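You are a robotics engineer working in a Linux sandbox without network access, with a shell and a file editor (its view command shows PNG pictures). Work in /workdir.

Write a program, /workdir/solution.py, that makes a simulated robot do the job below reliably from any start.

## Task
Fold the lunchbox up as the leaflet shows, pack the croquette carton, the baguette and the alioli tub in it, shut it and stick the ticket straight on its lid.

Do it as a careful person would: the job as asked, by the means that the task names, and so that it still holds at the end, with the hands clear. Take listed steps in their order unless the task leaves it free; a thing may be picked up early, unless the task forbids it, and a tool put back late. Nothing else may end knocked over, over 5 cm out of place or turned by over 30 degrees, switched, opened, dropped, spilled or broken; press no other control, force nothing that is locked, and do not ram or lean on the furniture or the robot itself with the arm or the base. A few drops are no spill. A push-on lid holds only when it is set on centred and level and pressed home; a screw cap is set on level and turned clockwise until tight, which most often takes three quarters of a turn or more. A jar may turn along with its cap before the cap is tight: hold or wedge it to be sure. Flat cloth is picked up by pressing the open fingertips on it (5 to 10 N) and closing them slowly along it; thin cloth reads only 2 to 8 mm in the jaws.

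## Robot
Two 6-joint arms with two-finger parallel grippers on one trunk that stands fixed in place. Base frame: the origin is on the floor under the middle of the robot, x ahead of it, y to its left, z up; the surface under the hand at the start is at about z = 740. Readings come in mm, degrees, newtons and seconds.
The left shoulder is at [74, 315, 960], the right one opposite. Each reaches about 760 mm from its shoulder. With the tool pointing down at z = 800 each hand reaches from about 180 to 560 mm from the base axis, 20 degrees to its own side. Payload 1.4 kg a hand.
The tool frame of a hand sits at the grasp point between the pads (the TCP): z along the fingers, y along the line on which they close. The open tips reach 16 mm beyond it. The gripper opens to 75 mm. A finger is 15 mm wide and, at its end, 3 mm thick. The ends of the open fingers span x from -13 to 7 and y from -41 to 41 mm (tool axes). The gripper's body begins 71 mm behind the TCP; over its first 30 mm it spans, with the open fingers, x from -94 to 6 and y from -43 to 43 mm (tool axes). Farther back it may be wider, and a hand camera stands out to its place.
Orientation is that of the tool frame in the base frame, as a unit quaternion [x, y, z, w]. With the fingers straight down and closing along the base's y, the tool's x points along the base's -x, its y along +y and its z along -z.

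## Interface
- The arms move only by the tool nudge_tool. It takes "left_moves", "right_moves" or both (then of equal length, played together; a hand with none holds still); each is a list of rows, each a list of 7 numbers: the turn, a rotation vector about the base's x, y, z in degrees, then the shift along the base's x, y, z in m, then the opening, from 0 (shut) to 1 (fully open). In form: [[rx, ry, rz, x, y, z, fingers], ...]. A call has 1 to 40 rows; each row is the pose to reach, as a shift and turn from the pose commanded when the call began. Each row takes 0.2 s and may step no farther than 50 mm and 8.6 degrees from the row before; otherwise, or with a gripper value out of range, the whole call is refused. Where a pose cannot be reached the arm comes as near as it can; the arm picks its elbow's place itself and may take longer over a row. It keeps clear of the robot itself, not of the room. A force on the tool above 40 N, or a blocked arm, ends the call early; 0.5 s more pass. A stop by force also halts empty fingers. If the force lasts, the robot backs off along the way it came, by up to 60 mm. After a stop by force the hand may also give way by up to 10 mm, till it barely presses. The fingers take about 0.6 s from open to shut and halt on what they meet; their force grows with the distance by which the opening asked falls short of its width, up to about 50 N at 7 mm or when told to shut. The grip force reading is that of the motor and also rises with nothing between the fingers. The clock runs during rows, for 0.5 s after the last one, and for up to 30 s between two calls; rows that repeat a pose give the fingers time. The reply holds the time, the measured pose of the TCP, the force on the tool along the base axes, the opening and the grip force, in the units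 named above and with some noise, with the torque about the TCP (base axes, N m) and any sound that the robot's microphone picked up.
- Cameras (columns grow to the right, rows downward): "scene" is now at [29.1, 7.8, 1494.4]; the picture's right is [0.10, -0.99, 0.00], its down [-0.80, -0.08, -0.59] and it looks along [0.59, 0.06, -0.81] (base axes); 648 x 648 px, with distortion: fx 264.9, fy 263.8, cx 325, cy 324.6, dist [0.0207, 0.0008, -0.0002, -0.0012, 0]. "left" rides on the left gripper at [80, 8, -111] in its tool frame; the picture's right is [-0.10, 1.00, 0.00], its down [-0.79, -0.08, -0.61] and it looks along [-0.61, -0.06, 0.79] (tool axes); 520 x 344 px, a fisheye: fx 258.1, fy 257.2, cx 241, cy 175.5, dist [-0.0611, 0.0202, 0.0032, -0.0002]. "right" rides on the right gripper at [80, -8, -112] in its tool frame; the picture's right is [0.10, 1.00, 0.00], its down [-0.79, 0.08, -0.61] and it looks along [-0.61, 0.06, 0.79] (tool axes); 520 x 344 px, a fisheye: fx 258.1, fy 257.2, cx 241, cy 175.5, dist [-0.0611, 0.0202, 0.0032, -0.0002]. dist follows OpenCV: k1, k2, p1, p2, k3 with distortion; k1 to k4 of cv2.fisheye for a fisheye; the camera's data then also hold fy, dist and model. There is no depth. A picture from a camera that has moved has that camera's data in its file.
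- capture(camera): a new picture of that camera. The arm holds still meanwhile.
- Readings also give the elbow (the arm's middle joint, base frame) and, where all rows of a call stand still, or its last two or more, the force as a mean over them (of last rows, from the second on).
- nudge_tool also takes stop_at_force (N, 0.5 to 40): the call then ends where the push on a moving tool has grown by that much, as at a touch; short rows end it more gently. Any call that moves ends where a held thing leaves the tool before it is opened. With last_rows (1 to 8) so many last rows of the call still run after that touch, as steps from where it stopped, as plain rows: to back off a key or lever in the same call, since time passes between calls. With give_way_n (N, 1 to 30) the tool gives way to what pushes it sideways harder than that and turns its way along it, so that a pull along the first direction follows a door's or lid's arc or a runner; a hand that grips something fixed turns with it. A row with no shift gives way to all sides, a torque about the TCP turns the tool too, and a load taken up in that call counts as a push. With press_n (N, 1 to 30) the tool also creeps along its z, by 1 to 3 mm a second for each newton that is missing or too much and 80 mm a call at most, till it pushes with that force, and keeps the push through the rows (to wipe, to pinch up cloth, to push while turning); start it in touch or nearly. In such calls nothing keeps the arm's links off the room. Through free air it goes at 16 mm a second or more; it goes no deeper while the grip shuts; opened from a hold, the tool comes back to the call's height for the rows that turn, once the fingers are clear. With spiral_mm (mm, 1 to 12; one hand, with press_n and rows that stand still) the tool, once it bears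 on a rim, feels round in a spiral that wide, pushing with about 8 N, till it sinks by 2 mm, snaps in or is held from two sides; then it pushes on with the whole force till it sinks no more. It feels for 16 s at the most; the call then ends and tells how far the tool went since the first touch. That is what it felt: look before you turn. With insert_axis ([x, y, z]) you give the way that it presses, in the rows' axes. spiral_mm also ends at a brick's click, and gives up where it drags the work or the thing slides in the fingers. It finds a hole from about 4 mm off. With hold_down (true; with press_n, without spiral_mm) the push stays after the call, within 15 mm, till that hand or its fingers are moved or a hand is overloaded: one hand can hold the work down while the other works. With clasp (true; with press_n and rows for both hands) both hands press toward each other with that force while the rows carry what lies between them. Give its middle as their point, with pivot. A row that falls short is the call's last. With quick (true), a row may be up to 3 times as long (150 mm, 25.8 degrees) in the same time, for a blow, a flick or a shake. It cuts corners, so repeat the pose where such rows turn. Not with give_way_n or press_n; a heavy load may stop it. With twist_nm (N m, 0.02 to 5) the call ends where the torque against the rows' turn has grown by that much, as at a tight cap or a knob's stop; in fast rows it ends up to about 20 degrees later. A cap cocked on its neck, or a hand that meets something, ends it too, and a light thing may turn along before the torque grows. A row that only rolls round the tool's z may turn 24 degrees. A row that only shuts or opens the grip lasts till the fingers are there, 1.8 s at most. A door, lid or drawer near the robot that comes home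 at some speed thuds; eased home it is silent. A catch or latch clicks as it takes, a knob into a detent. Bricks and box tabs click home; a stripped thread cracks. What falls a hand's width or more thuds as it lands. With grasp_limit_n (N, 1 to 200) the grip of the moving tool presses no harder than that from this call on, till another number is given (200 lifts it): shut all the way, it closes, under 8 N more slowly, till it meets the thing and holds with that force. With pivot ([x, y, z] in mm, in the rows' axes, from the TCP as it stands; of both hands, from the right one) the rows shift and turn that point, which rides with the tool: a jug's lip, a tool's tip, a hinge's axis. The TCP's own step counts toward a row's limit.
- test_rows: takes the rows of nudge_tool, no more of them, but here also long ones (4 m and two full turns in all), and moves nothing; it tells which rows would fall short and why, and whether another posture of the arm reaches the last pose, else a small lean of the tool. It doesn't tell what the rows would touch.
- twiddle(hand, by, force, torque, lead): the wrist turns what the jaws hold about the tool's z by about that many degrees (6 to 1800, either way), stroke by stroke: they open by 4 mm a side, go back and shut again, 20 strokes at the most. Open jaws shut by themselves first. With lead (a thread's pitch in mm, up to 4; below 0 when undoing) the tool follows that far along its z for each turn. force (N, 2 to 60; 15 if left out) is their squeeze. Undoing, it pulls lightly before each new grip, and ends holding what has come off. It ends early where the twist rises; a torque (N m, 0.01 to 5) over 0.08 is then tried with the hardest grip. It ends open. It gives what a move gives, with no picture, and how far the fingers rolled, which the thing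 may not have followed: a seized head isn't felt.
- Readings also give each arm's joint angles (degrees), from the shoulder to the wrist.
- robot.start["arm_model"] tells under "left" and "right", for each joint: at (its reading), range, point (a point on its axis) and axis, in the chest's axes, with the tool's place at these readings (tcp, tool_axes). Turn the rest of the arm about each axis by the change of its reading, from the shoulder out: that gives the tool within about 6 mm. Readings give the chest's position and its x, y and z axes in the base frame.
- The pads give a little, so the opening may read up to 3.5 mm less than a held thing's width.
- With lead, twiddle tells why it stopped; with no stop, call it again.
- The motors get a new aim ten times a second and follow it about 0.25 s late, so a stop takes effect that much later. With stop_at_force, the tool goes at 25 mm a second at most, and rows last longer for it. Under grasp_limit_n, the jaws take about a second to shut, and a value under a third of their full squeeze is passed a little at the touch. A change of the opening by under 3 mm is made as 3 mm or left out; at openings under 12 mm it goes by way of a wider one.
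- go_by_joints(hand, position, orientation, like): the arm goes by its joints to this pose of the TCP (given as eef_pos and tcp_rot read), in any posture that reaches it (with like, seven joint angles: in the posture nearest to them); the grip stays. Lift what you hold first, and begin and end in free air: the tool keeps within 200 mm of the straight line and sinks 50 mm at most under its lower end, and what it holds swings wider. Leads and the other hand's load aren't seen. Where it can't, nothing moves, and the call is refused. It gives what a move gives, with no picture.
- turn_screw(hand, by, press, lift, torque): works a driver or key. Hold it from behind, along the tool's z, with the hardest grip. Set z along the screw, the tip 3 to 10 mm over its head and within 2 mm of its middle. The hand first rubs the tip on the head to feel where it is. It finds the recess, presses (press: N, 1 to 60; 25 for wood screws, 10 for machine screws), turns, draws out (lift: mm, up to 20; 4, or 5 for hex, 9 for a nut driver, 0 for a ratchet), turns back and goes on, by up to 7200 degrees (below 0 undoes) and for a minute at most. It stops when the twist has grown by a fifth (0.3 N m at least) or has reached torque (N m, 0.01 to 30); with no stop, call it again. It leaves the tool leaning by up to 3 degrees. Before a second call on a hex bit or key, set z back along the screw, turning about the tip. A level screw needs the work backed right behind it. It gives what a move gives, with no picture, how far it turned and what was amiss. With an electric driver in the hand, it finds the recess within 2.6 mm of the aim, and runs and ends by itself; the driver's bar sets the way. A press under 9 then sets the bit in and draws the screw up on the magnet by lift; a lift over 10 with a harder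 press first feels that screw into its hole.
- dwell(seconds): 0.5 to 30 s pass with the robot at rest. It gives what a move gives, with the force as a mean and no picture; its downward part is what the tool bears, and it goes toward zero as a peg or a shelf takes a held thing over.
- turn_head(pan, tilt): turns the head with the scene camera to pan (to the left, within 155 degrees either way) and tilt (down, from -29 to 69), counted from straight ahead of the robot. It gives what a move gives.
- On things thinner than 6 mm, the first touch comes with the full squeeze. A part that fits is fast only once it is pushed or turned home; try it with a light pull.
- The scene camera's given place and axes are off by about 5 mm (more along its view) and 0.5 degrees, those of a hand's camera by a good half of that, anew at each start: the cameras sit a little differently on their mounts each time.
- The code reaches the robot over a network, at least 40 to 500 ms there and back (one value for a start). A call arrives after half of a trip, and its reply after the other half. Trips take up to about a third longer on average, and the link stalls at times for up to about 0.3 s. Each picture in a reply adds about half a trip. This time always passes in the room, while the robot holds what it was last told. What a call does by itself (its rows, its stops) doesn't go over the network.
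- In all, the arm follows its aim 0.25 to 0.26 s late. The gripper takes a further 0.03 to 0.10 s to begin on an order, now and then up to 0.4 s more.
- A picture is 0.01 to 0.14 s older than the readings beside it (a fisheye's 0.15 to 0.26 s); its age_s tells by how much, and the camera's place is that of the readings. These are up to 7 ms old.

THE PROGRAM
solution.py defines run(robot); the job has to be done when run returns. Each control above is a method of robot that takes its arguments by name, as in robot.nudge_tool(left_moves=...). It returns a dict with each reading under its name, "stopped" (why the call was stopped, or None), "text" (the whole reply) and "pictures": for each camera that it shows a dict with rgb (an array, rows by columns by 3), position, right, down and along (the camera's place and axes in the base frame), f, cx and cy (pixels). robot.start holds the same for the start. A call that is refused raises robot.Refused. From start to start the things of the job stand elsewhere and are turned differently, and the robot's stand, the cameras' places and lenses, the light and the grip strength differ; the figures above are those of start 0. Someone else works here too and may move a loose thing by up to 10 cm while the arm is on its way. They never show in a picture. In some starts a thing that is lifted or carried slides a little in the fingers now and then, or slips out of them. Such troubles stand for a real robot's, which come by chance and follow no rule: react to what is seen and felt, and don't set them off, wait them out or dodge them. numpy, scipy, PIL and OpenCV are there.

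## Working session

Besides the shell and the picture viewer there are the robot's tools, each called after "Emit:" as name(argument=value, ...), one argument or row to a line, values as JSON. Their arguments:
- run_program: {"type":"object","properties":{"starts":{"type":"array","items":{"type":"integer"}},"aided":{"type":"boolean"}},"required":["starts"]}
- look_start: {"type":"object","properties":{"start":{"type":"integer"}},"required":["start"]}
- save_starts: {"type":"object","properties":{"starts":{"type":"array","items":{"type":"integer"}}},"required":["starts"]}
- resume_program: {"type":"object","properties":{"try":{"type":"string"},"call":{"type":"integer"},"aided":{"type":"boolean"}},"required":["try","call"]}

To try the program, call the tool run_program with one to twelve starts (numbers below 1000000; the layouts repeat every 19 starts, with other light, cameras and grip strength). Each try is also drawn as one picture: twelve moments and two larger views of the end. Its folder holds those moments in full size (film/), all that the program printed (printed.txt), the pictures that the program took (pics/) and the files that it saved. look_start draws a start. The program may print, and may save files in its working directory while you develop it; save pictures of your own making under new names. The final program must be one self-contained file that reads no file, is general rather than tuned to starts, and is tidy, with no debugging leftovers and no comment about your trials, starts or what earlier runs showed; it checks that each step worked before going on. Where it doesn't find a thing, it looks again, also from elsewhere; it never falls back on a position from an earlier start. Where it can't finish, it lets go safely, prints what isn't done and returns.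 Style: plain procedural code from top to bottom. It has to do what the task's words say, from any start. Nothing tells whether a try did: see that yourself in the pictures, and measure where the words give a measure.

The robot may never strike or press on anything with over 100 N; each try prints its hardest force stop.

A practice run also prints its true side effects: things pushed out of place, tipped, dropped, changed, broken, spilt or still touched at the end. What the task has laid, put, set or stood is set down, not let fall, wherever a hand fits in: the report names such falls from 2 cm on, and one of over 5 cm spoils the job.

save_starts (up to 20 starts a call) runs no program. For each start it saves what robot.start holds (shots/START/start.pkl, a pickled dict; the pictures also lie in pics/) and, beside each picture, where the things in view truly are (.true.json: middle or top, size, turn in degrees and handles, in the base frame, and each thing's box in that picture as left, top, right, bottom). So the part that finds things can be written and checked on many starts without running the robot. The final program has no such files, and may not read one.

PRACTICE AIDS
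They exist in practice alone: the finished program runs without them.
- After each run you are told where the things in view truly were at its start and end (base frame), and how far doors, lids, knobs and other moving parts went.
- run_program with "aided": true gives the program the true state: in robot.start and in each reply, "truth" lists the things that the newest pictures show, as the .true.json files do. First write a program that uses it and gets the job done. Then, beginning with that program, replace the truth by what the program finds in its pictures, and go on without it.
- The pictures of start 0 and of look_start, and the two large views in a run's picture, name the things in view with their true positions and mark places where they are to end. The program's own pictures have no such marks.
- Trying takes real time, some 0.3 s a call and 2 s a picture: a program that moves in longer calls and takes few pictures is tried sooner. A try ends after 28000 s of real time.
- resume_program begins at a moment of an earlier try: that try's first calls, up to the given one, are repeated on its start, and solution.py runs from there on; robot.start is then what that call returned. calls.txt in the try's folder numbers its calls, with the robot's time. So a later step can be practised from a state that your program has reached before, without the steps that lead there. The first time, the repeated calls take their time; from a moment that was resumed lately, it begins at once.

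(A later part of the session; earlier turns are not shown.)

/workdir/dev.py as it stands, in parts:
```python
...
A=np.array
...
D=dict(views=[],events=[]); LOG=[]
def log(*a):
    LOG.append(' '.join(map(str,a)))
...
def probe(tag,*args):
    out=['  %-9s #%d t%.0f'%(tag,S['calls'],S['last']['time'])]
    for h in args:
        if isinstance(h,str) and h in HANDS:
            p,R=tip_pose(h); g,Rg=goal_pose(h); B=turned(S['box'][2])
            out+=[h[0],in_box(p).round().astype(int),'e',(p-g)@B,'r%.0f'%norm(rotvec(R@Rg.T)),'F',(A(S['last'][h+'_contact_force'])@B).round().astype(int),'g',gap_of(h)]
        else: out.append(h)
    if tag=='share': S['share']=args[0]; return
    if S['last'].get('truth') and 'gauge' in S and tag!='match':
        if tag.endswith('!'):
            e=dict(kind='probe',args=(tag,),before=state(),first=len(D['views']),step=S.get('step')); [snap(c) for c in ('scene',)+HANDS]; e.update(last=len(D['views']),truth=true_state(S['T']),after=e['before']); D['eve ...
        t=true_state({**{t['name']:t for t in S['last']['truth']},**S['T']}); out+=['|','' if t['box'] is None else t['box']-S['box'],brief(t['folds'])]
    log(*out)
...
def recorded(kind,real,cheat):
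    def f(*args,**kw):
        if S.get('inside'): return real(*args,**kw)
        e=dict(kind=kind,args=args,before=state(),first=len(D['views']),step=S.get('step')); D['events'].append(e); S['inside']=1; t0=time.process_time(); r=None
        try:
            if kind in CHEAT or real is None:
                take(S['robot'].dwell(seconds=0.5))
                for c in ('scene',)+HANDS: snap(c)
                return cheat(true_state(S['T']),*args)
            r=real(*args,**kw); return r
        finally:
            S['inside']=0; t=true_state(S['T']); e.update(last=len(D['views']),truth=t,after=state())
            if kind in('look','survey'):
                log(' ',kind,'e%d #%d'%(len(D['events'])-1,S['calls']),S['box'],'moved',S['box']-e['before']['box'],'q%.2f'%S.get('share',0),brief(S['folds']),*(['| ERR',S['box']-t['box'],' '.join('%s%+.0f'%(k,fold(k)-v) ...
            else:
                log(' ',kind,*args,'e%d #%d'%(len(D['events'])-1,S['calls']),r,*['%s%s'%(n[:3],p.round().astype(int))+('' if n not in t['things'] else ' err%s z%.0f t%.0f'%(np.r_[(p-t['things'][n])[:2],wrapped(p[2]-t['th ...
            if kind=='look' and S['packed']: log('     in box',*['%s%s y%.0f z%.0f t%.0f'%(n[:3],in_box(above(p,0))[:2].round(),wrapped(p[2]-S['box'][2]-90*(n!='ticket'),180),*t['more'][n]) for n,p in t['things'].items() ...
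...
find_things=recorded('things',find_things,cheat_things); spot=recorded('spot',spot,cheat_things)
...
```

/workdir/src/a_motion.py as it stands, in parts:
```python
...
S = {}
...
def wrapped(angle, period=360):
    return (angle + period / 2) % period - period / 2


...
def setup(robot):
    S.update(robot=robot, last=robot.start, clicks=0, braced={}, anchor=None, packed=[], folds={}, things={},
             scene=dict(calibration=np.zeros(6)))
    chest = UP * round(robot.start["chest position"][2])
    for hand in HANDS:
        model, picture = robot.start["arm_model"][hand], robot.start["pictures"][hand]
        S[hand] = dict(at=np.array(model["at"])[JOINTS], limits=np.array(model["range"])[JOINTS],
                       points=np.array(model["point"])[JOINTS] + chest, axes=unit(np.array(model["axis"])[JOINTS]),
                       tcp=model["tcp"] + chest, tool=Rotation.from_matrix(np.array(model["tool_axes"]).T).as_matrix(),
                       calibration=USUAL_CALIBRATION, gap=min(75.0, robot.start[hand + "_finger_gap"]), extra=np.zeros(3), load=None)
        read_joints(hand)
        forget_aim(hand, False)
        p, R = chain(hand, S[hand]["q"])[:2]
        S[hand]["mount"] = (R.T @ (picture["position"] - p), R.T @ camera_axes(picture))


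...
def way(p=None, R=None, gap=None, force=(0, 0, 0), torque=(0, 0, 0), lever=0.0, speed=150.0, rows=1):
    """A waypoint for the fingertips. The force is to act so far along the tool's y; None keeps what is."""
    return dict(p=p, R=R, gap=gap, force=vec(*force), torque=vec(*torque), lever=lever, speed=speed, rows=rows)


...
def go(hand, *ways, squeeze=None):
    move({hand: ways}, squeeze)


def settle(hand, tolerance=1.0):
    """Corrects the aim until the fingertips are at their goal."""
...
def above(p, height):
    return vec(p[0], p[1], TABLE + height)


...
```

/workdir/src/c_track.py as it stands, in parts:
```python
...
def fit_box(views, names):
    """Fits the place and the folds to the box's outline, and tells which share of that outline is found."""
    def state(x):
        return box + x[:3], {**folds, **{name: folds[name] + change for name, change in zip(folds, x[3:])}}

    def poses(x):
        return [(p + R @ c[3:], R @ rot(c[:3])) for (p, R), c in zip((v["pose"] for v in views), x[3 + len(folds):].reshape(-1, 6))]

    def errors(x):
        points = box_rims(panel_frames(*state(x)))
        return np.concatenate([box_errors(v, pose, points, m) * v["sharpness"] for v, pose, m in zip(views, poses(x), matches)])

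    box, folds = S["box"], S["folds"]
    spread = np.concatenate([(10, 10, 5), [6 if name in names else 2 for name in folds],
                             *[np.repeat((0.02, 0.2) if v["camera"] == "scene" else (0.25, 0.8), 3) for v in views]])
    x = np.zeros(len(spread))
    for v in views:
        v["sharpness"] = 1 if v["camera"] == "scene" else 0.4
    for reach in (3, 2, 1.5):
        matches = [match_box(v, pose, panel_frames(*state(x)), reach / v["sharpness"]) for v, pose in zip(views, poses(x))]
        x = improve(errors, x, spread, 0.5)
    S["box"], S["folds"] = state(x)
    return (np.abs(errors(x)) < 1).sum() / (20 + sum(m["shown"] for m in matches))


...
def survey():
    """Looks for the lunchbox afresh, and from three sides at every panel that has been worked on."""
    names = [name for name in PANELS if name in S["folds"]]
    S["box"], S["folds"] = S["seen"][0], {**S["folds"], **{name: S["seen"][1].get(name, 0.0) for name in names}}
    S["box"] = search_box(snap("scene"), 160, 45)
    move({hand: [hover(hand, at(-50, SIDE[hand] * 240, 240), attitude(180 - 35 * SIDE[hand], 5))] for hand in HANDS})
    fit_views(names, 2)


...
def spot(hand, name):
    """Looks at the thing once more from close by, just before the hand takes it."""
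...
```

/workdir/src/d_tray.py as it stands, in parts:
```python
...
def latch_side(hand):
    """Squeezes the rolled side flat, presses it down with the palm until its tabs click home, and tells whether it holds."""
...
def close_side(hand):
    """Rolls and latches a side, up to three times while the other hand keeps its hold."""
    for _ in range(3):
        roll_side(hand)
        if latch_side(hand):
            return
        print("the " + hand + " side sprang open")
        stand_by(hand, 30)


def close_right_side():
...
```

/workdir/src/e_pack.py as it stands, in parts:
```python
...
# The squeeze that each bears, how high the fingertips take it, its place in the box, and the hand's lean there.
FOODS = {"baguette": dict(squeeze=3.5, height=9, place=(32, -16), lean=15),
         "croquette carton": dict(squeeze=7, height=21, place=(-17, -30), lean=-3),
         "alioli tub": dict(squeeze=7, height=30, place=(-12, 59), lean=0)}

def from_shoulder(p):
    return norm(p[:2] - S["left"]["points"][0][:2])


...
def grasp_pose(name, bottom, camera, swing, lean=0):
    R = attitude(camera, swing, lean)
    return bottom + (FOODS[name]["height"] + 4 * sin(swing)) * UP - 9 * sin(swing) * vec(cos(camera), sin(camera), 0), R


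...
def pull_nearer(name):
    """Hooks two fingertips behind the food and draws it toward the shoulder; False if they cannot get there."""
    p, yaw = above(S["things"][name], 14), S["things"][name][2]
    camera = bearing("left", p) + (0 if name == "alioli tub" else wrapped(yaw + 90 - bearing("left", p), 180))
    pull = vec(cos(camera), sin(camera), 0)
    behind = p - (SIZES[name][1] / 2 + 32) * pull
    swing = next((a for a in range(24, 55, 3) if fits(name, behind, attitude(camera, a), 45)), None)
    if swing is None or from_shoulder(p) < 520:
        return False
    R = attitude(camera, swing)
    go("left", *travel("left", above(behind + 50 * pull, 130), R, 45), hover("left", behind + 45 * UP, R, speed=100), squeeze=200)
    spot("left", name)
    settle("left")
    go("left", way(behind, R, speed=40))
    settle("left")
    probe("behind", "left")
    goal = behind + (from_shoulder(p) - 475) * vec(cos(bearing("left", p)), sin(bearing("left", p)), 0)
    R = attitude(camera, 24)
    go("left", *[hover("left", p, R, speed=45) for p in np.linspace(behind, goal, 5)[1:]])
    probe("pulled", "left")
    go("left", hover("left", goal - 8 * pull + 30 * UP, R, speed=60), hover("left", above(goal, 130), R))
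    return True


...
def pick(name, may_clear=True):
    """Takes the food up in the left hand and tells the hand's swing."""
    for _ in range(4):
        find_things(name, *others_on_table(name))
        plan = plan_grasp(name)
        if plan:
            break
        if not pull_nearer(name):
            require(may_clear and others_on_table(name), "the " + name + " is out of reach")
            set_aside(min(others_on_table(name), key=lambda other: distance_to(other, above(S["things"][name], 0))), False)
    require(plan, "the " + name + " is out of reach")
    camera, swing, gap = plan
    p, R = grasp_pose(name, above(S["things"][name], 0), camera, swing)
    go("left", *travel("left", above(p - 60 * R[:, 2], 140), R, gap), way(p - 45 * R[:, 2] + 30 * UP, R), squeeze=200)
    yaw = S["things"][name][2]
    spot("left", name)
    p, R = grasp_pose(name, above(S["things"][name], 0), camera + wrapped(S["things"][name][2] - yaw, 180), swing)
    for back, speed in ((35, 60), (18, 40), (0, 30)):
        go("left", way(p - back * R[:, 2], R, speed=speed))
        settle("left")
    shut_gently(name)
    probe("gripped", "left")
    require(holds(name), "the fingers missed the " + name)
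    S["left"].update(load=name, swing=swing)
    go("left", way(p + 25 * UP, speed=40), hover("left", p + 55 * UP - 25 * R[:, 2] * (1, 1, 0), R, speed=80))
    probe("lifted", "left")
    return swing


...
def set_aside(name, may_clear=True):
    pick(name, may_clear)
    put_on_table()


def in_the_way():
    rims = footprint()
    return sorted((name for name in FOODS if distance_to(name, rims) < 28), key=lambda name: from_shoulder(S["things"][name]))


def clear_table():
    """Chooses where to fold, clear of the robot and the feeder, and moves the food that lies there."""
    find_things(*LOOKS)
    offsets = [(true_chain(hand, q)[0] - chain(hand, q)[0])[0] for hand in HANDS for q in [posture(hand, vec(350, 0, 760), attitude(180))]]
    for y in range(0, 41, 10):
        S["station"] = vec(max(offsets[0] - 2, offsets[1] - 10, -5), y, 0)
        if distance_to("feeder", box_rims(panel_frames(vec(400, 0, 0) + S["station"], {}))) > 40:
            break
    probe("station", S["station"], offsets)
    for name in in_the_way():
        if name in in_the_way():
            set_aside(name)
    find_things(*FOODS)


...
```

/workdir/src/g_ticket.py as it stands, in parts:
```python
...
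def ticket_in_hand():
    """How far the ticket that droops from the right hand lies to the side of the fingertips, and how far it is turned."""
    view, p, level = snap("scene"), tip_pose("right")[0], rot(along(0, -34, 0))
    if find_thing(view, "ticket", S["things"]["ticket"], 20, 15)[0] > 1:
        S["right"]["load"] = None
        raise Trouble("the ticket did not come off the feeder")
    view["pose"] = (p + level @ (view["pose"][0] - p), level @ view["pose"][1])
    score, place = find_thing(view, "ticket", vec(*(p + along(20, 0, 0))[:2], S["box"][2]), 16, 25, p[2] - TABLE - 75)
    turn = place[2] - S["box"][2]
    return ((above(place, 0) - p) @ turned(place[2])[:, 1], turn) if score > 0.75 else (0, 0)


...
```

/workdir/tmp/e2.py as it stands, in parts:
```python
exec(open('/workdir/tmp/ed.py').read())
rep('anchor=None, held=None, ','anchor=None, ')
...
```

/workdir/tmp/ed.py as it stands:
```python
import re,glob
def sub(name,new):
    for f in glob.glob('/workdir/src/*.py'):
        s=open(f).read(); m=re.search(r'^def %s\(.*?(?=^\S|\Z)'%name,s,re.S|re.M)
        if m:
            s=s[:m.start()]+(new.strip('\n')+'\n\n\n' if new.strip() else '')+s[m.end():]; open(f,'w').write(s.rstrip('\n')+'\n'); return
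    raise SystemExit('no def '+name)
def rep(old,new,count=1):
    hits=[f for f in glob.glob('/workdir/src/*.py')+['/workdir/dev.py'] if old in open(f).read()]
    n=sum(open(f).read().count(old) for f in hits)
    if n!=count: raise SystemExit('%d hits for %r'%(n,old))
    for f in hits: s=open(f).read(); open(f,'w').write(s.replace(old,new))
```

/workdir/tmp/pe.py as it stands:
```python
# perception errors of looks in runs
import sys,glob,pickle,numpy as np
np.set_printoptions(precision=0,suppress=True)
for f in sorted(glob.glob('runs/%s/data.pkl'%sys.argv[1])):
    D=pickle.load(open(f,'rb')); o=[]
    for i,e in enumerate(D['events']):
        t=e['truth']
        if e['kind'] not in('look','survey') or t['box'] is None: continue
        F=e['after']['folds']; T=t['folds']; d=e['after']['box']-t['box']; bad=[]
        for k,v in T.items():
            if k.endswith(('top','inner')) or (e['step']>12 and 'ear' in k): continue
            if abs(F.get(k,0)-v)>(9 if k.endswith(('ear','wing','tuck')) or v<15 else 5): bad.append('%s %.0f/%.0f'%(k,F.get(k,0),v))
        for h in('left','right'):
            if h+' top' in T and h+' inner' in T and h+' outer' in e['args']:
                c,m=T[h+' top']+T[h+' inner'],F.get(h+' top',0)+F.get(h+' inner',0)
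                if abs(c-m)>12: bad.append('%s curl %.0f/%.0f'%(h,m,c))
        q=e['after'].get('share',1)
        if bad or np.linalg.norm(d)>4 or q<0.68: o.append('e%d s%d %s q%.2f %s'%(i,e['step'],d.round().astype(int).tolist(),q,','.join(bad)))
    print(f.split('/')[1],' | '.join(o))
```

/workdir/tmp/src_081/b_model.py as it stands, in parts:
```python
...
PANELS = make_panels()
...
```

```bash
cd /workdir && cat > tmp/e3.py <<'E'
exec(open('/workdir/tmp/ed.py').read())
rep('place=(32, -16), lean=15','place=(32, -16), lean=17'); rep('place=(-17, -30), lean=-3','place=(-15, -30), lean=2'); rep('place=(-12, 59), lean=0','place=(-14, 59), lean=5')
rep(', 0.84)',', 0.89)',3); rep('if score > 0.75 else','if score > 0.7 else')
rep('from_shoulder(p) < 520','from_shoulder(p) < 470'); rep('(from_shoulder(p) - 475)','(from_shoulder(p) - 425)')
rep('''    yaw = S["things"][name][2]
    spot("left", name)
    p, R = grasp_pose(name, above(S["things"][name], 0), camera + wrapped(S["things"][name][2] - yaw, 180), swing)
    for back, speed in ((35, 60), (18, 40), (0, 30)):
        go("left", way(p - back * R[:, 2], R, speed=speed))
        settle("left")
''','''    yaw = S["things"][name][2]
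    spot("left", name)
    for back, speed in ((35, 60), (18, 40), (0, 30)):
        p, R = grasp_pose(name, above(S["things"][name], 0), camera + wrapped(S["things"][name][2] - yaw, 180), swing)
        go("left", way(p - back * R[:, 2], R, speed=speed))
        spot("left", name)
        settle("left")
''')
rep('''    for name in in_the_way():
        if name in in_the_way():
            set_aside(name)
    find_things(*FOODS)''','''    for _ in range(5):
        if in_the_way():
            set_aside(in_the_way()[0])
            find_things(*FOODS)''')
# locked folds
rep('packed=[], folds={}','packed=[], locked=[], folds={}')
rep('[6 if name in names else 2 for name in folds]','[6 if name in names else 0.01 if name in S["locked"] else 2 for name in folds]')
rep('names = [name for name in PANELS if name in S["folds"]]','names = [name for name in PANELS if name in S["folds"] and name not in S["locked"]]')
rep('''        if latch_side(hand):
            return
''','''        if latch_side(hand):
            final = {hand + " " + name: angle for name, angle in (("outer", 90), ("top", 93), ("inner", 87), ("front ear", 90), ("back ear", 90))}
            S["folds"].update(final, base=0, front=89, back=89)
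            S["locked"] += [*final, "base", "front", "back"]
            return
''')
# quieter dev log
rep("    if tag=='share': S['share']=args[0]; return\n","    if tag=='share': S['share']=args[0]; return\n    if tag=='match' and S.get('inside'): S.setdefault('scores',[]).append(args[0]+args[2]); return\n")
rep("log(' ',kind,*args,'e%d #%d'%(len(D['events'])-1,S['calls']),r,","log(' ',kind,'e%d #%d'%(len(D['events'])-1,S['calls']),*S.pop('scores',[]),'' if r is None else A(r),")
rep("if n!='feeder' and (not args or n in args)","if n in args")
E
python3 tmp/e3.py && python3 mk.py --cached --trouble 2
```

```text
(no output)
```

Emit:
run_program(
  starts=[2,3,4,6,7,8],
  aided=true,
)

```text
start 2: the program ran to its end; ended at 322 s after 217 calls; force stops 0; side effects: none; picture: runs/083_start2/film.png
truly, at the start (base frame, mm): lunchbox middle [408.0, 12.0, 741.0], turned -111.0 degrees; croquette carton middle [725.0, 191.0, 756.0], turned 180.0 degrees; lunchbox inside top [412.0, 11.0, 743.0], turned -111.0 degrees; baguette middle [525.0, 315.0, 755.0], turned -71.0 degrees; alioli tub middle [739.0, 339.0, 762.0], turned -168.0 degrees; ticket middle [731.0, -395.0, 815.0], turned -125.0 degrees; lunchbox right front ear middle [277.0, -74.0, 741.0], turned to -0.0 degrees (shut 90.0, open 0.0); lunchbox right outer wall middle [360.0, -114.0, 741.0], turned to 0.0 degrees (shut 90.0, open 0.0); lunchbox right wall top middle [348.0, -147.0, 741.0], turned to 0.0 degrees (shut 90.0, open 0.0); lunchbox front wall middle [322.0, 45.0, 741.0], turned to 0.0 degrees (shut 90.0, open 0.0); lunchbox right inner wall middle [336.0, -179.0, 741.0], turned to 0.0 degrees (shut 90.0, open 0.0); lunchbox right back ear middle [449.0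, -140.0, 741.0], turned to 0.0 degrees (shut 90.0, open 0.0); lunchbox back wall middle [495.0, -21.0, 741.0], turned to -0.0 degrees (shut 90.0, open 0.0); lunchbox left front ear middle [368.0, 164.0, 741.0], turned to -0.0 degrees (shut 90.0, open 0.0); lunchbox left outer wall middle [456.0, 138.0, 741.0], turned to 0.0 degrees (shut 90.0, open 0.0); lunchbox right lid wing middle [540.0, -162.0, 741.0], turned to 0.0 degrees (shut 90.0, open 0.0)
truly, at the end (base frame, mm): lunchbox middle [391.0, 4.0, 777.0], turned -85.0 degrees; croquette carton middle [725.0, 191.0, 756.0], turned 180.0 degrees; lunchbox inside top [395.0, 4.0, 776.0], turned -85.0 degrees; baguette middle [497.0, 323.0, 755.0], turned 0.0 degrees; alioli tub middle [739.0, 339.0, 762.0], turned -168.0 degrees; ticket middle [731.0, -395.0, 815.0], turned -125.0 degrees; lunchbox right inner wall middle [409.0, -200.0, 777.0], turned to -0.0 degrees (shut 90.0, open 0.0); lunchbox right front ear middle [358.0, -127.0, 842.0], turned to 0.0 degrees (shut 90.0, open 0.0); lunchbox right wall top middle [406.0, -166.0, 777.0], turned to -0.0 degrees (shut 90.0, open 0.0); lunchbox left front ear middle [335.0, 127.0, 842.0], turned to 0.3 degrees (shut 90.0, open 0.0); lunchbox front wall middle [347.0, 0.0, 843.0], turned to 66.7 degrees (shut 90.0, open 0.0); lunchbox right outer wall middle [402.0, -131.0, 777.0], turned to 0.1 degrees (shut 90.0, open 0.0); lunchbox right back ear middle [480.0, -88.0, 769.0], turned to 91.1 degrees (shut 90.0, open 0.0); lunchbox left outer wall middle [379.0, 138.0, 777.0], turned to 0.0 degrees (shut 90.0, open 0.0); lunchbox left wall top middle [376.0, 173.0, 777.0], turned to -0.0 degrees (shut 90.0, open 0.0); lunchbox right lid wing middle [574.0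, -96.0, 742.0], turned to 0.0 degrees (shut 90.0, open 0.0)
truly, parts that move: lunchbox right front ear turns from 90 (shut) to 0 (open) degrees: -0 at the start, -0 to -0 on the way, 0 at the end; lunchbox right outer wall turns from 90 (shut) to 0 (open) degrees: 0 at the start, 0 to 0.1 on the way, 0.1 at the end; lunchbox right wall top turns from 90 (shut) to 0 (open) degrees: 0 at the start, 0 to 0 on the way, -0 at the end; lunchbox front wall turns from 90 (shut) to 0 (open) degrees: 0 at the start, 0 to 120 on the way, 66.7 at the end; lunchbox right inner wall turns from 90 (shut) to 0 (open) degrees: 0 at the start, 0 to 0 on the way, -0 at the end; lunchbox right back ear turns from 90 (shut) to 0 (open) degrees: 0 at the start, 0 to 172 on the way, 91.1 at the end; lunchbox back wall turns from 90 (shut) to 0 (open) degrees: -0 at the start, -0 to 89.7 on the way, 35.1 at the end; lunchbox left front ear turns from 90 (shut) to 0 (open) degrees: -0 at the start, -0 to 0.3 on the way, 0.3 at the end
#191 crease the front wall: the right hand missed the card
#204 crease the front wall: the lunchbox is not where and as it should be
#217 crease the front wall: the lunchbox is not where and as it should be
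END enough 7

start 3: the program ran to its end; ended at 1058 s after 780 calls; force stops 0; side effects: none; picture: runs/083_start3/film.png
truly, at the start (base frame, mm): lunchbox middle [347.0, 22.0, 741.0], turned -98.0 degrees; croquette carton middle [558.0, 348.0, 756.0], turned -30.0 degrees; lunchbox inside top [351.0, 22.0, 743.0], turned -98.0 degrees; baguette middle [303.0, 404.0, 755.0], turned -124.0 degrees; alioli tub middle [431.0, 369.0, 762.0], turned 38.0 degrees; ticket middle [405.0, -327.0, 815.0], turned -75.0 degrees; lunchbox front wall middle [255.0, 35.0, 741.0], turned to 0.0 degrees (shut 90.0, open 0.0); lunchbox right front ear middle [238.0, -91.0, 741.0], turned to -0.0 degrees (shut 90.0, open 0.0); lunchbox left inner wall middle [375.0, 225.0, 741.0], turned to 0.0 degrees (shut 90.0, open 0.0); lunchbox left front ear middle [273.0, 161.0, 741.0], turned to -0.0 degrees (shut 90.0, open 0.0); lunchbox left wall top middle [370.0, 191.0, 741.0], turned to 0.0 degrees (shut 90.0, open 0.0); lunchbox right outer wall middle [328.0, -111.0, 741.0], turned to 0.0 degrees (shut 90.0, open 0.0); lunchbox left outer wall middle [365.0, 156.0, 741.0], turned to 0.0 degrees (shut 90.0, open 0.0); lunchbox right wall top middle [323.0, -146.0, 741.0], turned to 0.0 degrees (shut 90.0, open 0.0); lunchbox back wall middle [439.0, 10.0, 741.0], turned to -0.0 degrees (shut 90.0, open 0.0); lunchbox right inner wall middle [319.0, -180.0, 741.0], turned to 0.0 degrees (shut 90.0, open 0.0)
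truly, at the end (base frame, mm): ticket middle [407.0, -24.0, 805.0], turned -87.0 degrees; label feeder middle [446.0, -316.0, 777.0], turned -75.0 degrees; lunchbox left wall top middle [397.0, 97.0, 804.0], turned to 93.0 degrees (shut 90.0, open 0.0); lunchbox right wall top middle [407.0, -103.0, 804.0], turned to 92.8 degrees (shut 90.0, open 0.0); lunchbox left outer wall middle [397.0, 100.0, 773.0], turned to 89.6 degrees (shut 90.0, open 0.0); lunchbox right outer wall middle [407.0, -107.0, 773.0], turned to 89.6 degrees (shut 90.0, open 0.0); lunchbox left inner wall middle [397.0, 93.0, 773.0], turned to 86.3 degrees (shut 90.0, open 0.0); lunchbox left lid wing middle [398.0, 89.0, 779.0], turned to 89.0 degrees (shut 90.0, open 0.0); lunchbox right inner wall middle [407.0, -100.0, 773.0], turned to 86.5 degrees (shut 90.0, open 0.0); lunchbox right lid wing middle [407.0, -96.0, 779.0], turned to 89.0 degrees (shut 90.0, open 0.0)
truly, parts that move: lunchbox front wall turns from 90 (shut) to 0 (open) degrees: 0 at the start, 0 to 138.5 on the way, 89.2 at the end; lunchbox right front ear turns from 90 (shut) to 0 (open) degrees: -0 at the start, -6 to 172 on the way, 89.5 at the end; lunchbox left inner wall turns from 90 (shut) to 0 (open) degrees: 0 at the start, 0 to 109.1 on the way, 86.3 at the end; lunchbox left front ear turns from 90 (shut) to 0 (open) degrees: -0 at the start, -6 to 172 on the way, 89.5 at the end; lunchbox left wall top turns from 90 (shut) to 0 (open) degrees: 0 at the start, 0 to 99.6 on the way, 93 at the end; lunchbox right outer wall turns from 90 (shut) to 0 (open) degrees: 0 at the start, 0 to 90.4 on the way, 89.6 at the end; lunchbox left outer wall turns from 90 (shut) to 0 (open) degrees: 0 at the start, 0 to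 90.4 on the way, 89.6 at the end; lunchbox right wall top turns from 90 (shut) to 0 (open) degrees: 0 at the start, -0.1 to 98.5 on the way, 92.8 at the end

start 4: the program ran to its end; ended at 1669 s after 950 calls; force stops 1, the hardest at 52 N; side effects: none; picture: runs/083_start4/film.png
truly, at the start (base frame, mm): lunchbox middle [444.0, -32.0, 741.0], turned -69.0 degrees; croquette carton middle [621.0, 348.0, 756.0], turned -4.0 degrees; lunchbox inside top [447.0, -30.0, 743.0], turned -69.0 degrees; baguette middle [476.0, 380.0, 755.0], turned -166.0 degrees; alioli tub middle [664.0, 527.0, 762.0], turned -119.0 degrees; ticket middle [428.0, -394.0, 815.0], turned -93.0 degrees; label feeder middle [471.0, -396.0, 777.0], turned -93.0 degrees; lunchbox right front ear middle [403.0, -183.0, 741.0], turned to -0.0 degrees (shut 90.0, open 0.0); lunchbox right inner wall middle [516.0, -223.0, 741.0], turned to 0.0 degrees (shut 90.0, open 0.0); lunchbox right wall top middle [504.0, -191.0, 741.0], turned to 0.0 degrees (shut 90.0, open 0.0); lunchbox right outer wall middle [492.0, -158.0, 741.0], turned to 0.0 degrees (shut 90.0, open 0.0); lunchbox front wall middle [357.0, -65.0, 741.0], turned to 0.0 degrees (shut 90.0, open 0.0); lunchbox left inner wall middle [371.0, 159.0, 741.0], turned to 0.0 degrees (shut 90.0, open 0.0)
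truly, at the end (base frame, mm): lunchbox middle [361.0, -8.0, 741.0], turned -85.0 degrees; croquette carton middle [347.0, -48.0, 759.0], turned -85.0 degrees; alioli tub middle [343.0, 30.0, 765.0], turned 151.0 degrees; ticket middle [428.0, -394.0, 815.0], turned -93.0 degrees; lunchbox tuck flap middle [321.0, -11.0, 879.0], turned to 85.4 degrees (shut 90.0, open 0.0); lunchbox lid middle [382.0, -6.0, 850.0], turned to 39.4 degrees (shut 90.0, open 0.0); lunchbox right lid wing middle [372.0, -100.0, 836.0], turned to 87.4 degrees (shut 90.0, open 0.0); lunchbox right wall top middle [369.0, -108.0, 805.0], turned to 81.9 degrees (shut 90.0, open 0.0); lunchbox right inner wall middle [368.0, -104.0, 774.0], turned to 97.4 degrees (shut 90.0, open 0.0); lunchbox right outer wall middle [369.0, -111.0, 773.0], turned to 89.6 degrees (shut 90.0, open 0.0); lunchbox left lid wing middle [357.0, 82.0, 836.0], turned to 93.9 degrees (shut 90.0, open 0.0); lunchbox right front ear middle [334.0, -111.0, 773.0], turned to 89.5 degrees (shut 90.0, open 0.0); lunchbox back wall middle [422.0, -3.0, 773.0], turned to 90.8 degrees (shut 90.0, open 0.0); lunchbox front wall middle [298.0, -13.0, 773.0], turned to 87.9 degrees (shut 90.0, open 0.0); lunchbox left wall top middle [352.0, 95.0, 806.0], turned to 65.2 degrees (shut 90.0, open 0.0); lunchbox left inner wall middle [354.0, 73.0, 784.0], turned to 78.4 degrees (shut 90.0, open 0.0)
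truly, parts that move: lunchbox right front ear turns from 90 (shut) to 0 (open) degrees: -0 at the start, -6.2 to 172 on the way, 89.5 at the end; lunchbox right inner wall turns from 90 (shut) to 0 (open) degrees: 0 at the start, 0 to 107.1 on the way, 97.4 at the end; lunchbox right wall top turns from 90 (shut) to 0 (open) degrees: 0 at the start, 0 to 99.4 on the way, 81.9 at the end; lunchbox right outer wall turns from 90 (shut) to 0 (open) degrees: 0 at the start, 0 to 90.4 on the way, 89.6 at the end; lunchbox front wall turns from 90 (shut) to 0 (open) degrees: 0 at the start, 0 to 138.5 on the way, 87.9 at the end; lunchbox left inner wall turns from 90 (shut) to 0 (open) degrees: 0 at the start, 0 to 112.1 on the way, 78.4 at the end; lunchbox left wall top turns from 90 (shut) to 0 (open) degrees: 0 at the start, 0 to 90.3 on the way, 65.2 at the end; lunchbox left outer wall turns from 90 (shut) to 0 (open) degrees: 0 at the start, 0 to 90.6 on the way, 87.2 at the end
#370 close the right side: a hand was stopped on its way
#470 pack the baguette: the baguette slipped out of the fingers
#606 pack the alioli tub: the alioli tub has moved
#857 shut the lid: it did not take
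#905 shut the lid: it did not take
#950 shut the lid: it did not take
END enough 19

start 6: the program ran to its end; ended at 648 s after 431 calls; force stops 1, the hardest at 40 N; side effects: none; picture: runs/083_start6/film.png
truly, at the start (base frame, mm): lunchbox middle [313.0, -139.0, 741.0], turned -78.0 degrees; croquette carton middle [693.0, 183.0, 756.0], turned -104.0 degrees; lunchbox inside top [317.0, -138.0, 743.0], turned -78.0 degrees; baguette middle [461.0, 197.0, 755.0], turned -85.0 degrees; alioli tub middle [425.0, 331.0, 762.0], turned 35.0 degrees; ticket middle [395.0, -450.0, 815.0], turned -113.0 degrees; lunchbox front wall middle [222.0, -158.0, 741.0], turned to 0.0 degrees (shut 90.0, open 0.0); lunchbox back wall middle [404.0, -120.0, 741.0], turned to -0.0 degrees (shut 90.0, open 0.0); lunchbox left outer wall middle [286.0, -7.0, 741.0], turned to 0.0 degrees (shut 90.0, open 0.0); lunchbox right outer wall middle [341.0, -271.0, 741.0], turned to 0.0 degrees (shut 90.0, open 0.0); lunchbox left front ear middle [198.0, -33.0, 741.0], turned to -0.0 degrees (shut 90.0, open 0.0); lunchbox left back ear middle [377.0, 4.0, 741.0], turned to 0.0 degrees (shut 90.0, open 0.0); lunchbox left wall top middle [279.0, 27.0, 741.0], turned to 0.0 degrees (shut 90.0, open 0.0); lunchbox right front ear middle [249.0, -282.0, 741.0], turned to -0.0 degrees (shut 90.0, open 0.0); lunchbox right back ear middle [429.0, -245.0, 741.0], turned to 0.0 degrees (shut 90.0, open 0.0); lunchbox right wall top middle [348.0, -305.0, 741.0], turned to 0.0 degrees (shut 90.0, open 0.0)
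truly, at the end (base frame, mm): lunchbox middle [406.0, -67.0, 779.0], turned -91.0 degrees; croquette carton middle [693.0, 183.0, 756.0], turned -104.0 degrees; lunchbox inside top [410.0, -67.0, 778.0], turned -91.0 degrees; baguette middle [501.0, 420.0, 755.0], turned 1.0 degrees; alioli tub middle [425.0, 331.0, 762.0], turned 35.0 degrees; ticket middle [395.0, -450.0, 815.0], turned -113.0 degrees; lunchbox left inner wall middle [448.0, 112.0, 829.0], turned to 3.8 degrees (shut 90.0, open 0.0); lunchbox right front ear middle [392.0, -168.0, 836.0], turned to 87.2 degrees (shut 90.0, open 0.0); lunchbox right wall top middle [437.0, -209.0, 821.0], turned to 45.9 degrees (shut 90.0, open 0.0); lunchbox right inner wall middle [448.0, -182.0, 835.0], turned to 53.6 degrees (shut 90.0, open 0.0); lunchbox left wall top middle [431.0, 92.0, 807.0], turned to 18.0 degrees (shut 90.0, open 0.0); lunchbox left front ear middle [395.0, 37.0, 836.0], turned to 83.4 degrees (shut 90.0, open 0.0); lunchbox right outer wall middle [420.0, -190.0, 798.0], turned to 51.3 degrees (shut 90.0, open 0.0); lunchbox left outer wall middle [418.0, 63.0, 792.0], turned to 31.9 degrees (shut 90.0, open 0.0); lunchbox front wall middle [368.0, -66.0, 846.0], turned to 71.8 degrees (shut 90.0, open 0.0); lunchbox right back ear middle [480.0, -170.0, 772.0], turned to 85.0 degrees (shut 90.0, open 0.0)
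truly, parts that move: lunchbox front wall turns from 90 (shut) to 0 (open) degrees: 0 at the start, 0 to 139 on the way, 71.8 at the end; lunchbox back wall turns from 90 (shut) to 0 (open) degrees: -0 at the start, -0 to 89.2 on the way, 80.7 at the end; lunchbox left outer wall turns from 90 (shut) to 0 (open) degrees: 0 at the start, 0 to 74.4 on the way, 31.9 at the end; lunchbox right outer wall turns from 90 (shut) to 0 (open) degrees: 0 at the start, -0.2 to 90.4 on the way, 51.3 at the end; lunchbox left front ear turns from 90 (shut) to 0 (open) degrees: -0 at the start, -7.6 to 172 on the way, 83.4 at the end; lunchbox left back ear turns from 90 (shut) to 0 (open) degrees: 0 at the start, 0 to 172 on the way, 89.3 at the end; lunchbox left wall top turns from 90 (shut) to 0 (open) degrees: 0 at the start, 0 to 37.7 on the way, 18 at the end; lunchbox right front ear turns from 90 (shut) to 0 (open) degrees: -0 at the start, -7.6 to 172 on the way, 87.2 at the end
#403 close the right side: a hand was stopped on its way
#418 close the right side: the lunchbox is not where and as it should be
#431 close the right side: the lunchbox is not where and as it should be
END enough 12

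start 7: the program ran to its end; ended at 1217 s after 822 calls; force stops 0; side effects: none; picture: runs/083_start7/film.png
truly, at the start (base frame, mm): lunchbox middle [400.0, -27.0, 741.0], turned -106.0 degrees; croquette carton middle [625.0, 211.0, 756.0], turned 168.0 degrees; lunchbox inside top [404.0, -28.0, 743.0], turned -106.0 degrees; baguette middle [545.0, 324.0, 755.0], turned 168.0 degrees; alioli tub middle [486.0, 490.0, 762.0], turned -43.0 degrees; ticket middle [486.0, -320.0, 815.0], turned -81.0 degrees; lunchbox right front ear middle [277.0, -124.0, 741.0], turned to -0.0 degrees (shut 90.0, open 0.0); lunchbox front wall middle [311.0, -1.0, 741.0], turned to 0.0 degrees (shut 90.0, open 0.0); lunchbox right outer wall middle [363.0, -156.0, 741.0], turned to 0.0 degrees (shut 90.0, open 0.0); lunchbox right wall top middle [354.0, -190.0, 741.0], turned to 0.0 degrees (shut 90.0, open 0.0); lunchbox right inner wall middle [344.0, -223.0, 741.0], turned to 0.0 degrees (shut 90.0, open 0.0); lunchbox right back ear middle [454.0, -174.0, 741.0], turned to 0.0 degrees (shut 90.0, open 0.0); lunchbox back wall middle [490.0, -52.0, 741.0], turned to -0.0 degrees (shut 90.0, open 0.0); lunchbox left front ear middle [347.0, 121.0, 741.0], turned to -0.0 degrees (shut 90.0, open 0.0); lunchbox left outer wall middle [437.0, 103.0, 741.0], turned to 0.0 degrees (shut 90.0, open 0.0); lunchbox right lid wing middle [547.0, -188.0, 741.0], turned to 0.0 degrees (shut 90.0, open 0.0)
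truly, at the end (base frame, mm): ticket middle [406.0, -19.0, 804.0], turned -87.0 degrees; label feeder middle [528.0, -313.0, 777.0], turned -81.0 degrees; lunchbox left wall top middle [400.0, 100.0, 804.0], turned to 93.6 degrees (shut 90.0, open 0.0); lunchbox right wall top middle [409.0, -100.0, 804.0], turned to 93.1 degrees (shut 90.0, open 0.0); lunchbox left outer wall middle [399.0, 103.0, 773.0], turned to 89.6 degrees (shut 90.0, open 0.0); lunchbox left inner wall middle [400.0, 96.0, 773.0], turned to 85.8 degrees (shut 90.0, open 0.0); lunchbox left lid wing middle [400.0, 92.0, 779.0], turned to 89.0 degrees (shut 90.0, open 0.0); lunchbox right outer wall middle [409.0, -104.0, 773.0], turned to 89.6 degrees (shut 90.0, open 0.0); lunchbox right inner wall middle [409.0, -96.0, 773.0], turned to 86.3 degrees (shut 90.0, open 0.0); lunchbox right lid wing middle [409.0, -92.0, 779.0], turned to 89.0 degrees (shut 90.0, open 0.0)
truly, parts that move: lunchbox right front ear turns from 90 (shut) to 0 (open) degrees: -0 at the start, -0 to 172 on the way, 89.5 at the end; lunchbox front wall turns from 90 (shut) to 0 (open) degrees: 0 at the start, 0 to 119.7 on the way, 89.2 at the end; lunchbox right outer wall turns from 90 (shut) to 0 (open) degrees: 0 at the start, 0 to 90.4 on the way, 89.6 at the end; lunchbox right wall top turns from 90 (shut) to 0 (open) degrees: 0 at the start, 0 to 99 on the way, 93.1 at the end; lunchbox right inner wall turns from 90 (shut) to 0 (open) degrees: 0 at the start, 0 to 106.5 on the way, 86.3 at the end; lunchbox right back ear turns from 90 (shut) to 0 (open) degrees: 0 at the start, 0 to 172 on the way, 89.6 at the end; lunchbox back wall turns from 90 (shut) to 0 (open) degrees: -0 at the start, -0 to 91.2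 on the way, 91.2 at the end; lunchbox left front ear turns from 90 (shut) to 0 (open) degrees: -0 at the start, -0 to 172 on the way, 89.5 at the end
#234 crease the front wall: the right hand missed the card

start 8: the program ran to its end; ended at 627 s after 349 calls; force stops 0; side effects: menu box is still touched; menu box front is still touched; picture: runs/083_start8/film.png
truly, at the start (base frame, mm): lunchbox middle [432.0, -19.0, 741.0], turned -64.0 degrees; croquette carton middle [712.0, 230.0, 756.0], turned -166.0 degrees; lunchbox inside top [435.0, -17.0, 743.0], turned -64.0 degrees; baguette middle [501.0, 314.0, 755.0], turned -2.0 degrees; alioli tub middle [672.0, 366.0, 762.0], turned -1.0 degrees; ticket middle [652.0, -394.0, 815.0], turned -103.0 degrees; lunchbox right front ear middle [404.0, -173.0, 741.0], turned to -0.0 degrees (shut 90.0, open 0.0); lunchbox left inner wall middle [343.0, 165.0, 741.0], turned to 0.0 degrees (shut 90.0, open 0.0); lunchbox right inner wall middle [520.0, -203.0, 741.0], turned to 0.0 degrees (shut 90.0, open 0.0); lunchbox right wall top middle [505.0, -172.0, 741.0], turned to 0.0 degrees (shut 90.0, open 0.0); lunchbox left wall top middle [358.0, 134.0, 741.0], turned to 0.0 degrees (shut 90.0, open 0.0); lunchbox right outer wall middle [490.0, -140.0, 741.0], turned to 0.0 degrees (shut 90.0, open 0.0)
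truly, at the end (base frame, mm): lunchbox middle [408.0, -3.0, 741.0], turned -88.0 degrees; croquette carton middle [507.0, 405.0, 756.0], turned -180.0 degrees; lunchbox inside top [412.0, -2.0, 743.0], turned -88.0 degrees; baguette middle [501.0, 314.0, 755.0], turned -2.0 degrees; alioli tub middle [672.0, 366.0, 762.0], turned -1.0 degrees; ticket middle [652.0, -394.0, 815.0], turned -103.0 degrees; lunchbox left front ear middle [360.0, 123.0, 765.0], turned to 0.0 degrees (shut 90.0, open 0.0); lunchbox left outer wall middle [402.0, 132.0, 742.0], turned to 0.0 degrees (shut 90.0, open 0.0); lunchbox front wall middle [366.0, -4.0, 766.0], turned to 128.0 degrees (shut 90.0, open 0.0); lunchbox left wall top middle [401.0, 167.0, 742.0], turned to -0.0 degrees (shut 90.0, open 0.0); lunchbox left back ear middle [474.0, 100.0, 781.0], turned to 89.2 degrees (shut 90.0, open 0.0); lunchbox left inner wall middle [399.0, 201.0, 742.0], turned to -0.0 degrees (shut 90.0, open 0.0); lunchbox back wall middle [495.0, 1.0, 760.0], turned to 34.9 degrees (shut 90.0, open 0.0); lunchbox right front ear middle [370.0, -132.0, 765.0], turned to 0.3 degrees (shut 90.0, open 0.0); lunchbox right wall top middle [415.0, -172.0, 742.0], turned to 0.0 degrees (shut 90.0, open 0.0); lunchbox right inner wall middle [416.0, -207.0, 742.0], turned to -0.0 degrees (shut 90.0, open 0.0)
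truly, parts that move: lunchbox right front ear turns from 90 (shut) to 0 (open) degrees: -0 at the start, -0 to 0.3 on the way, 0.3 at the end; lunchbox left inner wall turns from 90 (shut) to 0 (open) degrees: 0 at the start, 0 to 0 on the way, -0 at the end; lunchbox right inner wall turns from 90 (shut) to 0 (open) degrees: 0 at the start, 0 to 0 on the way, -0 at the end; lunchbox right wall top turns from 90 (shut) to 0 (open) degrees: 0 at the start, 0 to 0 on the way, 0 at the end; lunchbox left wall top turns from 90 (shut) to 0 (open) degrees: 0 at the start, 0 to 0 on the way, -0 at the end; lunchbox right outer wall turns from 90 (shut) to 0 (open) degrees: 0 at the start, 0 to 0.2 on the way, -0 at the end; lunchbox left outer wall turns from 90 (shut) to 0 (open) degrees: 0 at the start, 0 to 0.3 on the way, 0 at the end; lunchbox left back ear turns from 90 (shut) to 0 (open) degrees: 0 at the start, 0 to 172 on the way, 89.2 at the end
#288 crease the front wall: a place is out of reach
#324 crease the front wall: the fingers missed the front wall's edge
#349 crease the front wall: the front wall slipped out of the fingers
END enough 7
```

```bash
cd /workdir; for s in 2 3 4 6 7 8; do cp runs/083_start$s/data.pkl data/r/083_$s.pkl; done; python3 tmp/lg.py '083_start[278]' 7 23 | sed -E 's/ l \[/ [/; s/ moved \[[-0-9,]*\]//; s/ base\.| back\.//g' | cut -c1-150
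```

```text
## 083_start2
===== 7 crease the front wall #138
pinched #147 [-91,84,-1]e[-2,0,-3] r0F[0,1,22] g 70.5 |
tipped #149 [-85,84,14]e[3,0,-3] r1F[-3,1,20] g 68.8 | back37 front28
look e16 #156 [391,1,0] q0.83 | ERR [0,0,0] front7
pinched #163 [-92,83,1]e[-3,-1,-3] r0F[-3,0,23] g 68.6 | [-1,0,0]
tipped #166 [-82,83,20]e[0,0,-5] r1F[-4,1,20] g 58.7 | back37 front47
look e17 #173 [392,1,0] q0.87 | ERR [1,0,0] front20
pinched #181 [-88,85,1]e[-3,1,-3] r0F[-1,1,22] g 66.1 | [-1,0,0] front24
tipped #184 [-69,87,12]e[9,2,-12] r3F[-3,0,17] g 31.9 | [1,-1,0] back36 front93
gripped #191 r [-80,-46,39]e[0,0,0] r0F[0,-1,-1] g 0.0 | [-2,-1,-1] front120
!! crease the front wall: the right hand missed the card
survey e18 #204 [319,-71,34] q0.11 | ERR [-62,-70,29] front+8 right back ear+6 base+10 back93 base45 front75 LBE109 RBE97
!! crease the front wall: the lunchbox is not where and as it should be
survey e19 #217 [317,-68,34] q0.13 | ERR [-64,-67,28] front+12 right back ear+11 base+11 front79 RBE102
!! crease the front wall: the lunchbox is not where and as it should be
## 083_start7
===== 7 crease the front wall #164
pinched #173 [-92,84,0]e[-2,0,-2] r0F[-2,1,24] g 69.8 | [0,1,0]
tipped #175 [-80,82,11]e[8,-1,-7] r2F[0,2,19] g 45.6 | [-1,0,0] back37 front7
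look e10 #182 [395,17,0] q0.86 | ERR [0,0,0] front-7 base2 front.
pinched #190 [-92,83,0]e[-3,-1,-2] r0F[-1,0,22] g 68.7 | [-1,0,0] front7
tipped #192 [-86,82,14]e[2,-2,-3] r1F[-4,1,22] g 64.2 | front32
look e11 #199 [398,17,-1] q0.87 | ERR [-1,0,0] back37 base2 front9
pinched #207 [-91,83,1]e[-2,-1,-2] r0F[-2,-1,23] g 67.3 | front12
tipped #210 [-81,82,20]e[1,-1,-4] r1F[-2,1,20] g 58.9 | [2,0,0] back35 front50
look e12 #217 [400,17,-1] q0.88 | ERR [0,0,0] front22
pinched #224 [-87,83,1]e[-2,-1,-2] r0F[-1,-1,22] g 67.0 |
tipped #227 [-72,83,15]e[5,0,-9] r2F[-2,0,18] g 38.2 | [1,0,0] back35 front88
gripped #234 r [-80,-46,40]e[1,0,1] r0F[-1,0,1] g 0.0 | front120
!! crease the front wall: the right hand missed the card
survey e13 #247 [386,18,6] q0.82 | ERR [0,-1,0] back34 base34 front67
## 083_start8
===== 7 crease the front wall #226
pinched #235 [-92,85,1]e[-2,1,-2] r0F[-1,1,23] g 71.6 | [0,1,0]
tipped #237 [-85,84,15]e[2,-1,-2] r2F[-3,0,22] g 69.7 | [0,1,0] back38 front28
look e20 #244 [392,-2,0] q0.88 | ERR [0,0,0] front8
pinched #252 [-92,84,2]e[-3,0,-2] r1F[-1,-2,22] g 70.4 |
tipped #255 [-82,82,21]e[1,-1,-4] r1F[-4,0,20] g 58.8 | [3,0,0] back37 front42
look e21 #262 [396,-2,-1] q0.87 | ERR [0,0,0] front19 RBE93
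pinched #267 [-89,84,2]e[-3,0,-2] r0F[-1,0,23] g 70.6 | RBE.
tipped #270 [-79,82,21]e[-1,-2,-4] r0F[-4,-1,21] g 53.6 | [1,0,0] back36 front65
gripped #277 r [-79,-45,41]e[1,1,2] r1F[0,-1,0] g 2.7 | [1,0,0]
carried #282 r [-67,-45,43]e[6,1,1] r1F[0,1,0] g 2.6 | [8,2,0] back36 front72
look e22 #287 [365,1,0] q0.86 | ERR [-1,-1,0] front75 RBE93
anchored #288 [18,58,3]e[-2,3,-1] r1F[1,0,16] g 9.5 | [0,1,0] RBE.
!! crease the front wall: a place is out of reach
survey e23 #301 [373,2,3] q0.93 | ERR [0,0,0] front42 RBE93
look e24 #306 [373,2,3] q0.91 | ERR [0,0,0]
slid #310 [-10,72,4]e[6,1,1] r1F[-5,2,8] g 0.0 r [-9,-72,4]e[7,-2,1] r1F[-4,-1,10] g 0.0 | [2,1,1] RBE.
look e25 #315 [400,0,0] q0.90 | ERR [0,0,0]
pinched #324 [-66,85,1]e[8,1,-2] r2F[-1,-2,21] g 45.4 | [-1,0,0] front66
!! crease the front wall: the fingers missed the front wall's edge
survey e26 #337 [407,-4,2] q0.93 | ERR [0,0,0] base36 front43 RBE94
pinched #346 [-68,85,1]e[4,1,-2] r1F[1,2,22] g 53.6 | [0,0,-1] front59 RBE.
tipped #349 [-47,86,8]e[5,2,-7] r1F[-2,0,19] g 13.1 | [0,0,-1] front128
```

```bash
cd /workdir && python3 tmp/lg.py '083_start[46]' 12,13 70 'tight|carried|roll 158|squeezed|pressed|eased|>>|tip press|survey|=====' | sed -E 's/ moved \[[-0-9,]*\]//; s/ base\.| back\.//g' | cut -c1-170;  grep -E "^  look|=====" runs/083_start4/log.txt | sed -n '/===== 13/,/===== 15/p' | cut -c1-200
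```

```text
## 083_start4
===== 12 close the right side #305
tight #334 l [28,100,14]e[2,0,2] r1F[-1,0,11] g 2.2 | [1,-1,0] LI4 LO31 LT22 RI4 RO35 RT21
carried #335 l [24,100,15]e[-2,1,3] r0F[-3,1,11] g 2.0 r [29,-101,33]e[-3,-2,-2] r1F[-4,0,2] g 2.2 | [-4,-2,1]
roll 158 #368 r [24,-93,20]e[4,-2,2] r1F[2,1,3] g 32.2 | [-1,0,0] RI59 RO90 RT99
>> #369 stopped in row 3 (left hand): the force on the tool passed its limit at 52 N (the readings
!! close the right side: a hand was stopped on its way
survey e23 #385 [392,1,0] q0.96 | ERR [1,-1,0] left inner+7 right top-11 left top-6 right inner+8 back84 front83 LFE82 LI11 LT16 RBE96 RI108 RT68
===== 13 close the left side #385
roll 158 #419 l [24,92,19]e[4,0,1] r1F[0,-1,4] g 33.9 | [-2,1,0] LI66 LO89 LT90 RI101 RT80 front. LFE. RBE.
>> #420 heard: click, click
squeezed #420 l [25,97,20]e[5,-3,3] r0F[3,-1,5] g 8.4 | [-1,-2,0] LI112 LT68 LO. RO.
pressed #421 l [22,96,17]e[2,-4,4] r1F[1,-2,18] g 9.0 | [-1,-2,0] LI109 LT71
tip press #429 l [-22,98,59]e[-10,0,-9] r2F[2,0,26] g 0.0 | [-1,0,0] LO90 RO90
## 083_start6
===== 12 close the right side #337
tight #366 l [29,100,15]e[3,0,3] r1F[0,-1,8] g 2.2 | [2,0,0] LI4 LO26 LT18 RFE87 RI5 RO35 RT20
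carried #367 l [26,102,15]e[0,2,4] r1F[0,0,10] g 2.0 r [29,-100,33]e[-3,0,-2] r1F[-4,-1,0] g 2.2 | [-2,1,0]
roll 158 #401 r [20,-93,16]e[0,-2,-2] r1F[1,2,3] g 31.5 | [0,1,0] RI62 RO89 RT98 RFE.
>> #402 stopped in row 2 (left hand): the force on the tool passed its limit at 40 N (the readings
!! close the right side: a hand was stopped on its way
survey e29 #418 [452,-49,-5] q0.30 | ERR [58,14,-4] left inner+4 right front ear+17 right top-30 right inner-46 left top-11 left front ear-31 right outer+3 left outer+22 
!! close the right side: the lunchbox is not where and as it should be
survey e30 #431 [452,-48,-5] q0.27 | ERR [57,16,-4] left inner+3 right front ear+17 right top-30 right inner-46 left top-19 left front ear+5 left outer+25 front-4 right b
!! close the right side: the lunchbox is not where and as it should be
===== 13 close the left side #385 t712
  look e24 #390 [391.    2.2   0.6] moved [-1.   1.3  0.7] q0.90 back=84 front=83 LFE=82 LI=11 LO=31 LT=16 RBE=96 RI=108 RO=91 RT=68 | ERR [ 1.4 -0.9  0.3] right inner+7 right top-11 left inner+6 left
  look e25 #426 [391.2  -0.4   0.2] moved [ 0.2 -2.6 -0.4] q0.89 back=85 front=83 LFE=85 LI=76 LO=88 LT=90 RBE=96 RI=108 RO=91 RT=68 | ERR [ 0.9 -0.3 -0.3] right inner+8 right top-12 left top+20 right
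  look e26 #433 [391.2   0.2   0.3] moved [0.  0.6 0.1] q0.87 back=85 front=84 LFE=87 LI=76 LO=93 LT=90 RBE=96 RI=108 RO=92 RT=68 | ERR [ 0.9  0.4 -0.2] right inner+8 right top-12 right back ear+6 lef
  look e27 #440 [392.2  -0.1   0.4] moved [ 0.9 -0.3  0.1] q0.79 LI=87 LT=93 RBE=96 RI=108 RT=68 | ERR [ 1.9  0.1 -0.1] left top+24 right top-12 left inner-22 right inner+9 0.8s
===== 14 pack the baguette #440 t816
  look e39 #518 [391.9   0.2   0.2] moved [-0.2  0.3 -0. ] q0.72 LI=87 LT=93 RBE=109 RI=102 RT=67 | ERR [ 1.4  0.2 -0.3] left top+24 left inner-22 back+4 right top-13 0.8s
  look e40 #535 [392.1  -0.1   0.3] moved [ 0.2 -0.4  0.1] q0.77 LI=87 LT=93 RBE=109 RI=102 RT=67 | ERR [ 1.6 -0.2 -0.2] left top+24 left inner-22 back+4 0.8s
===== 15 pack the croquette carton #536 t971
```

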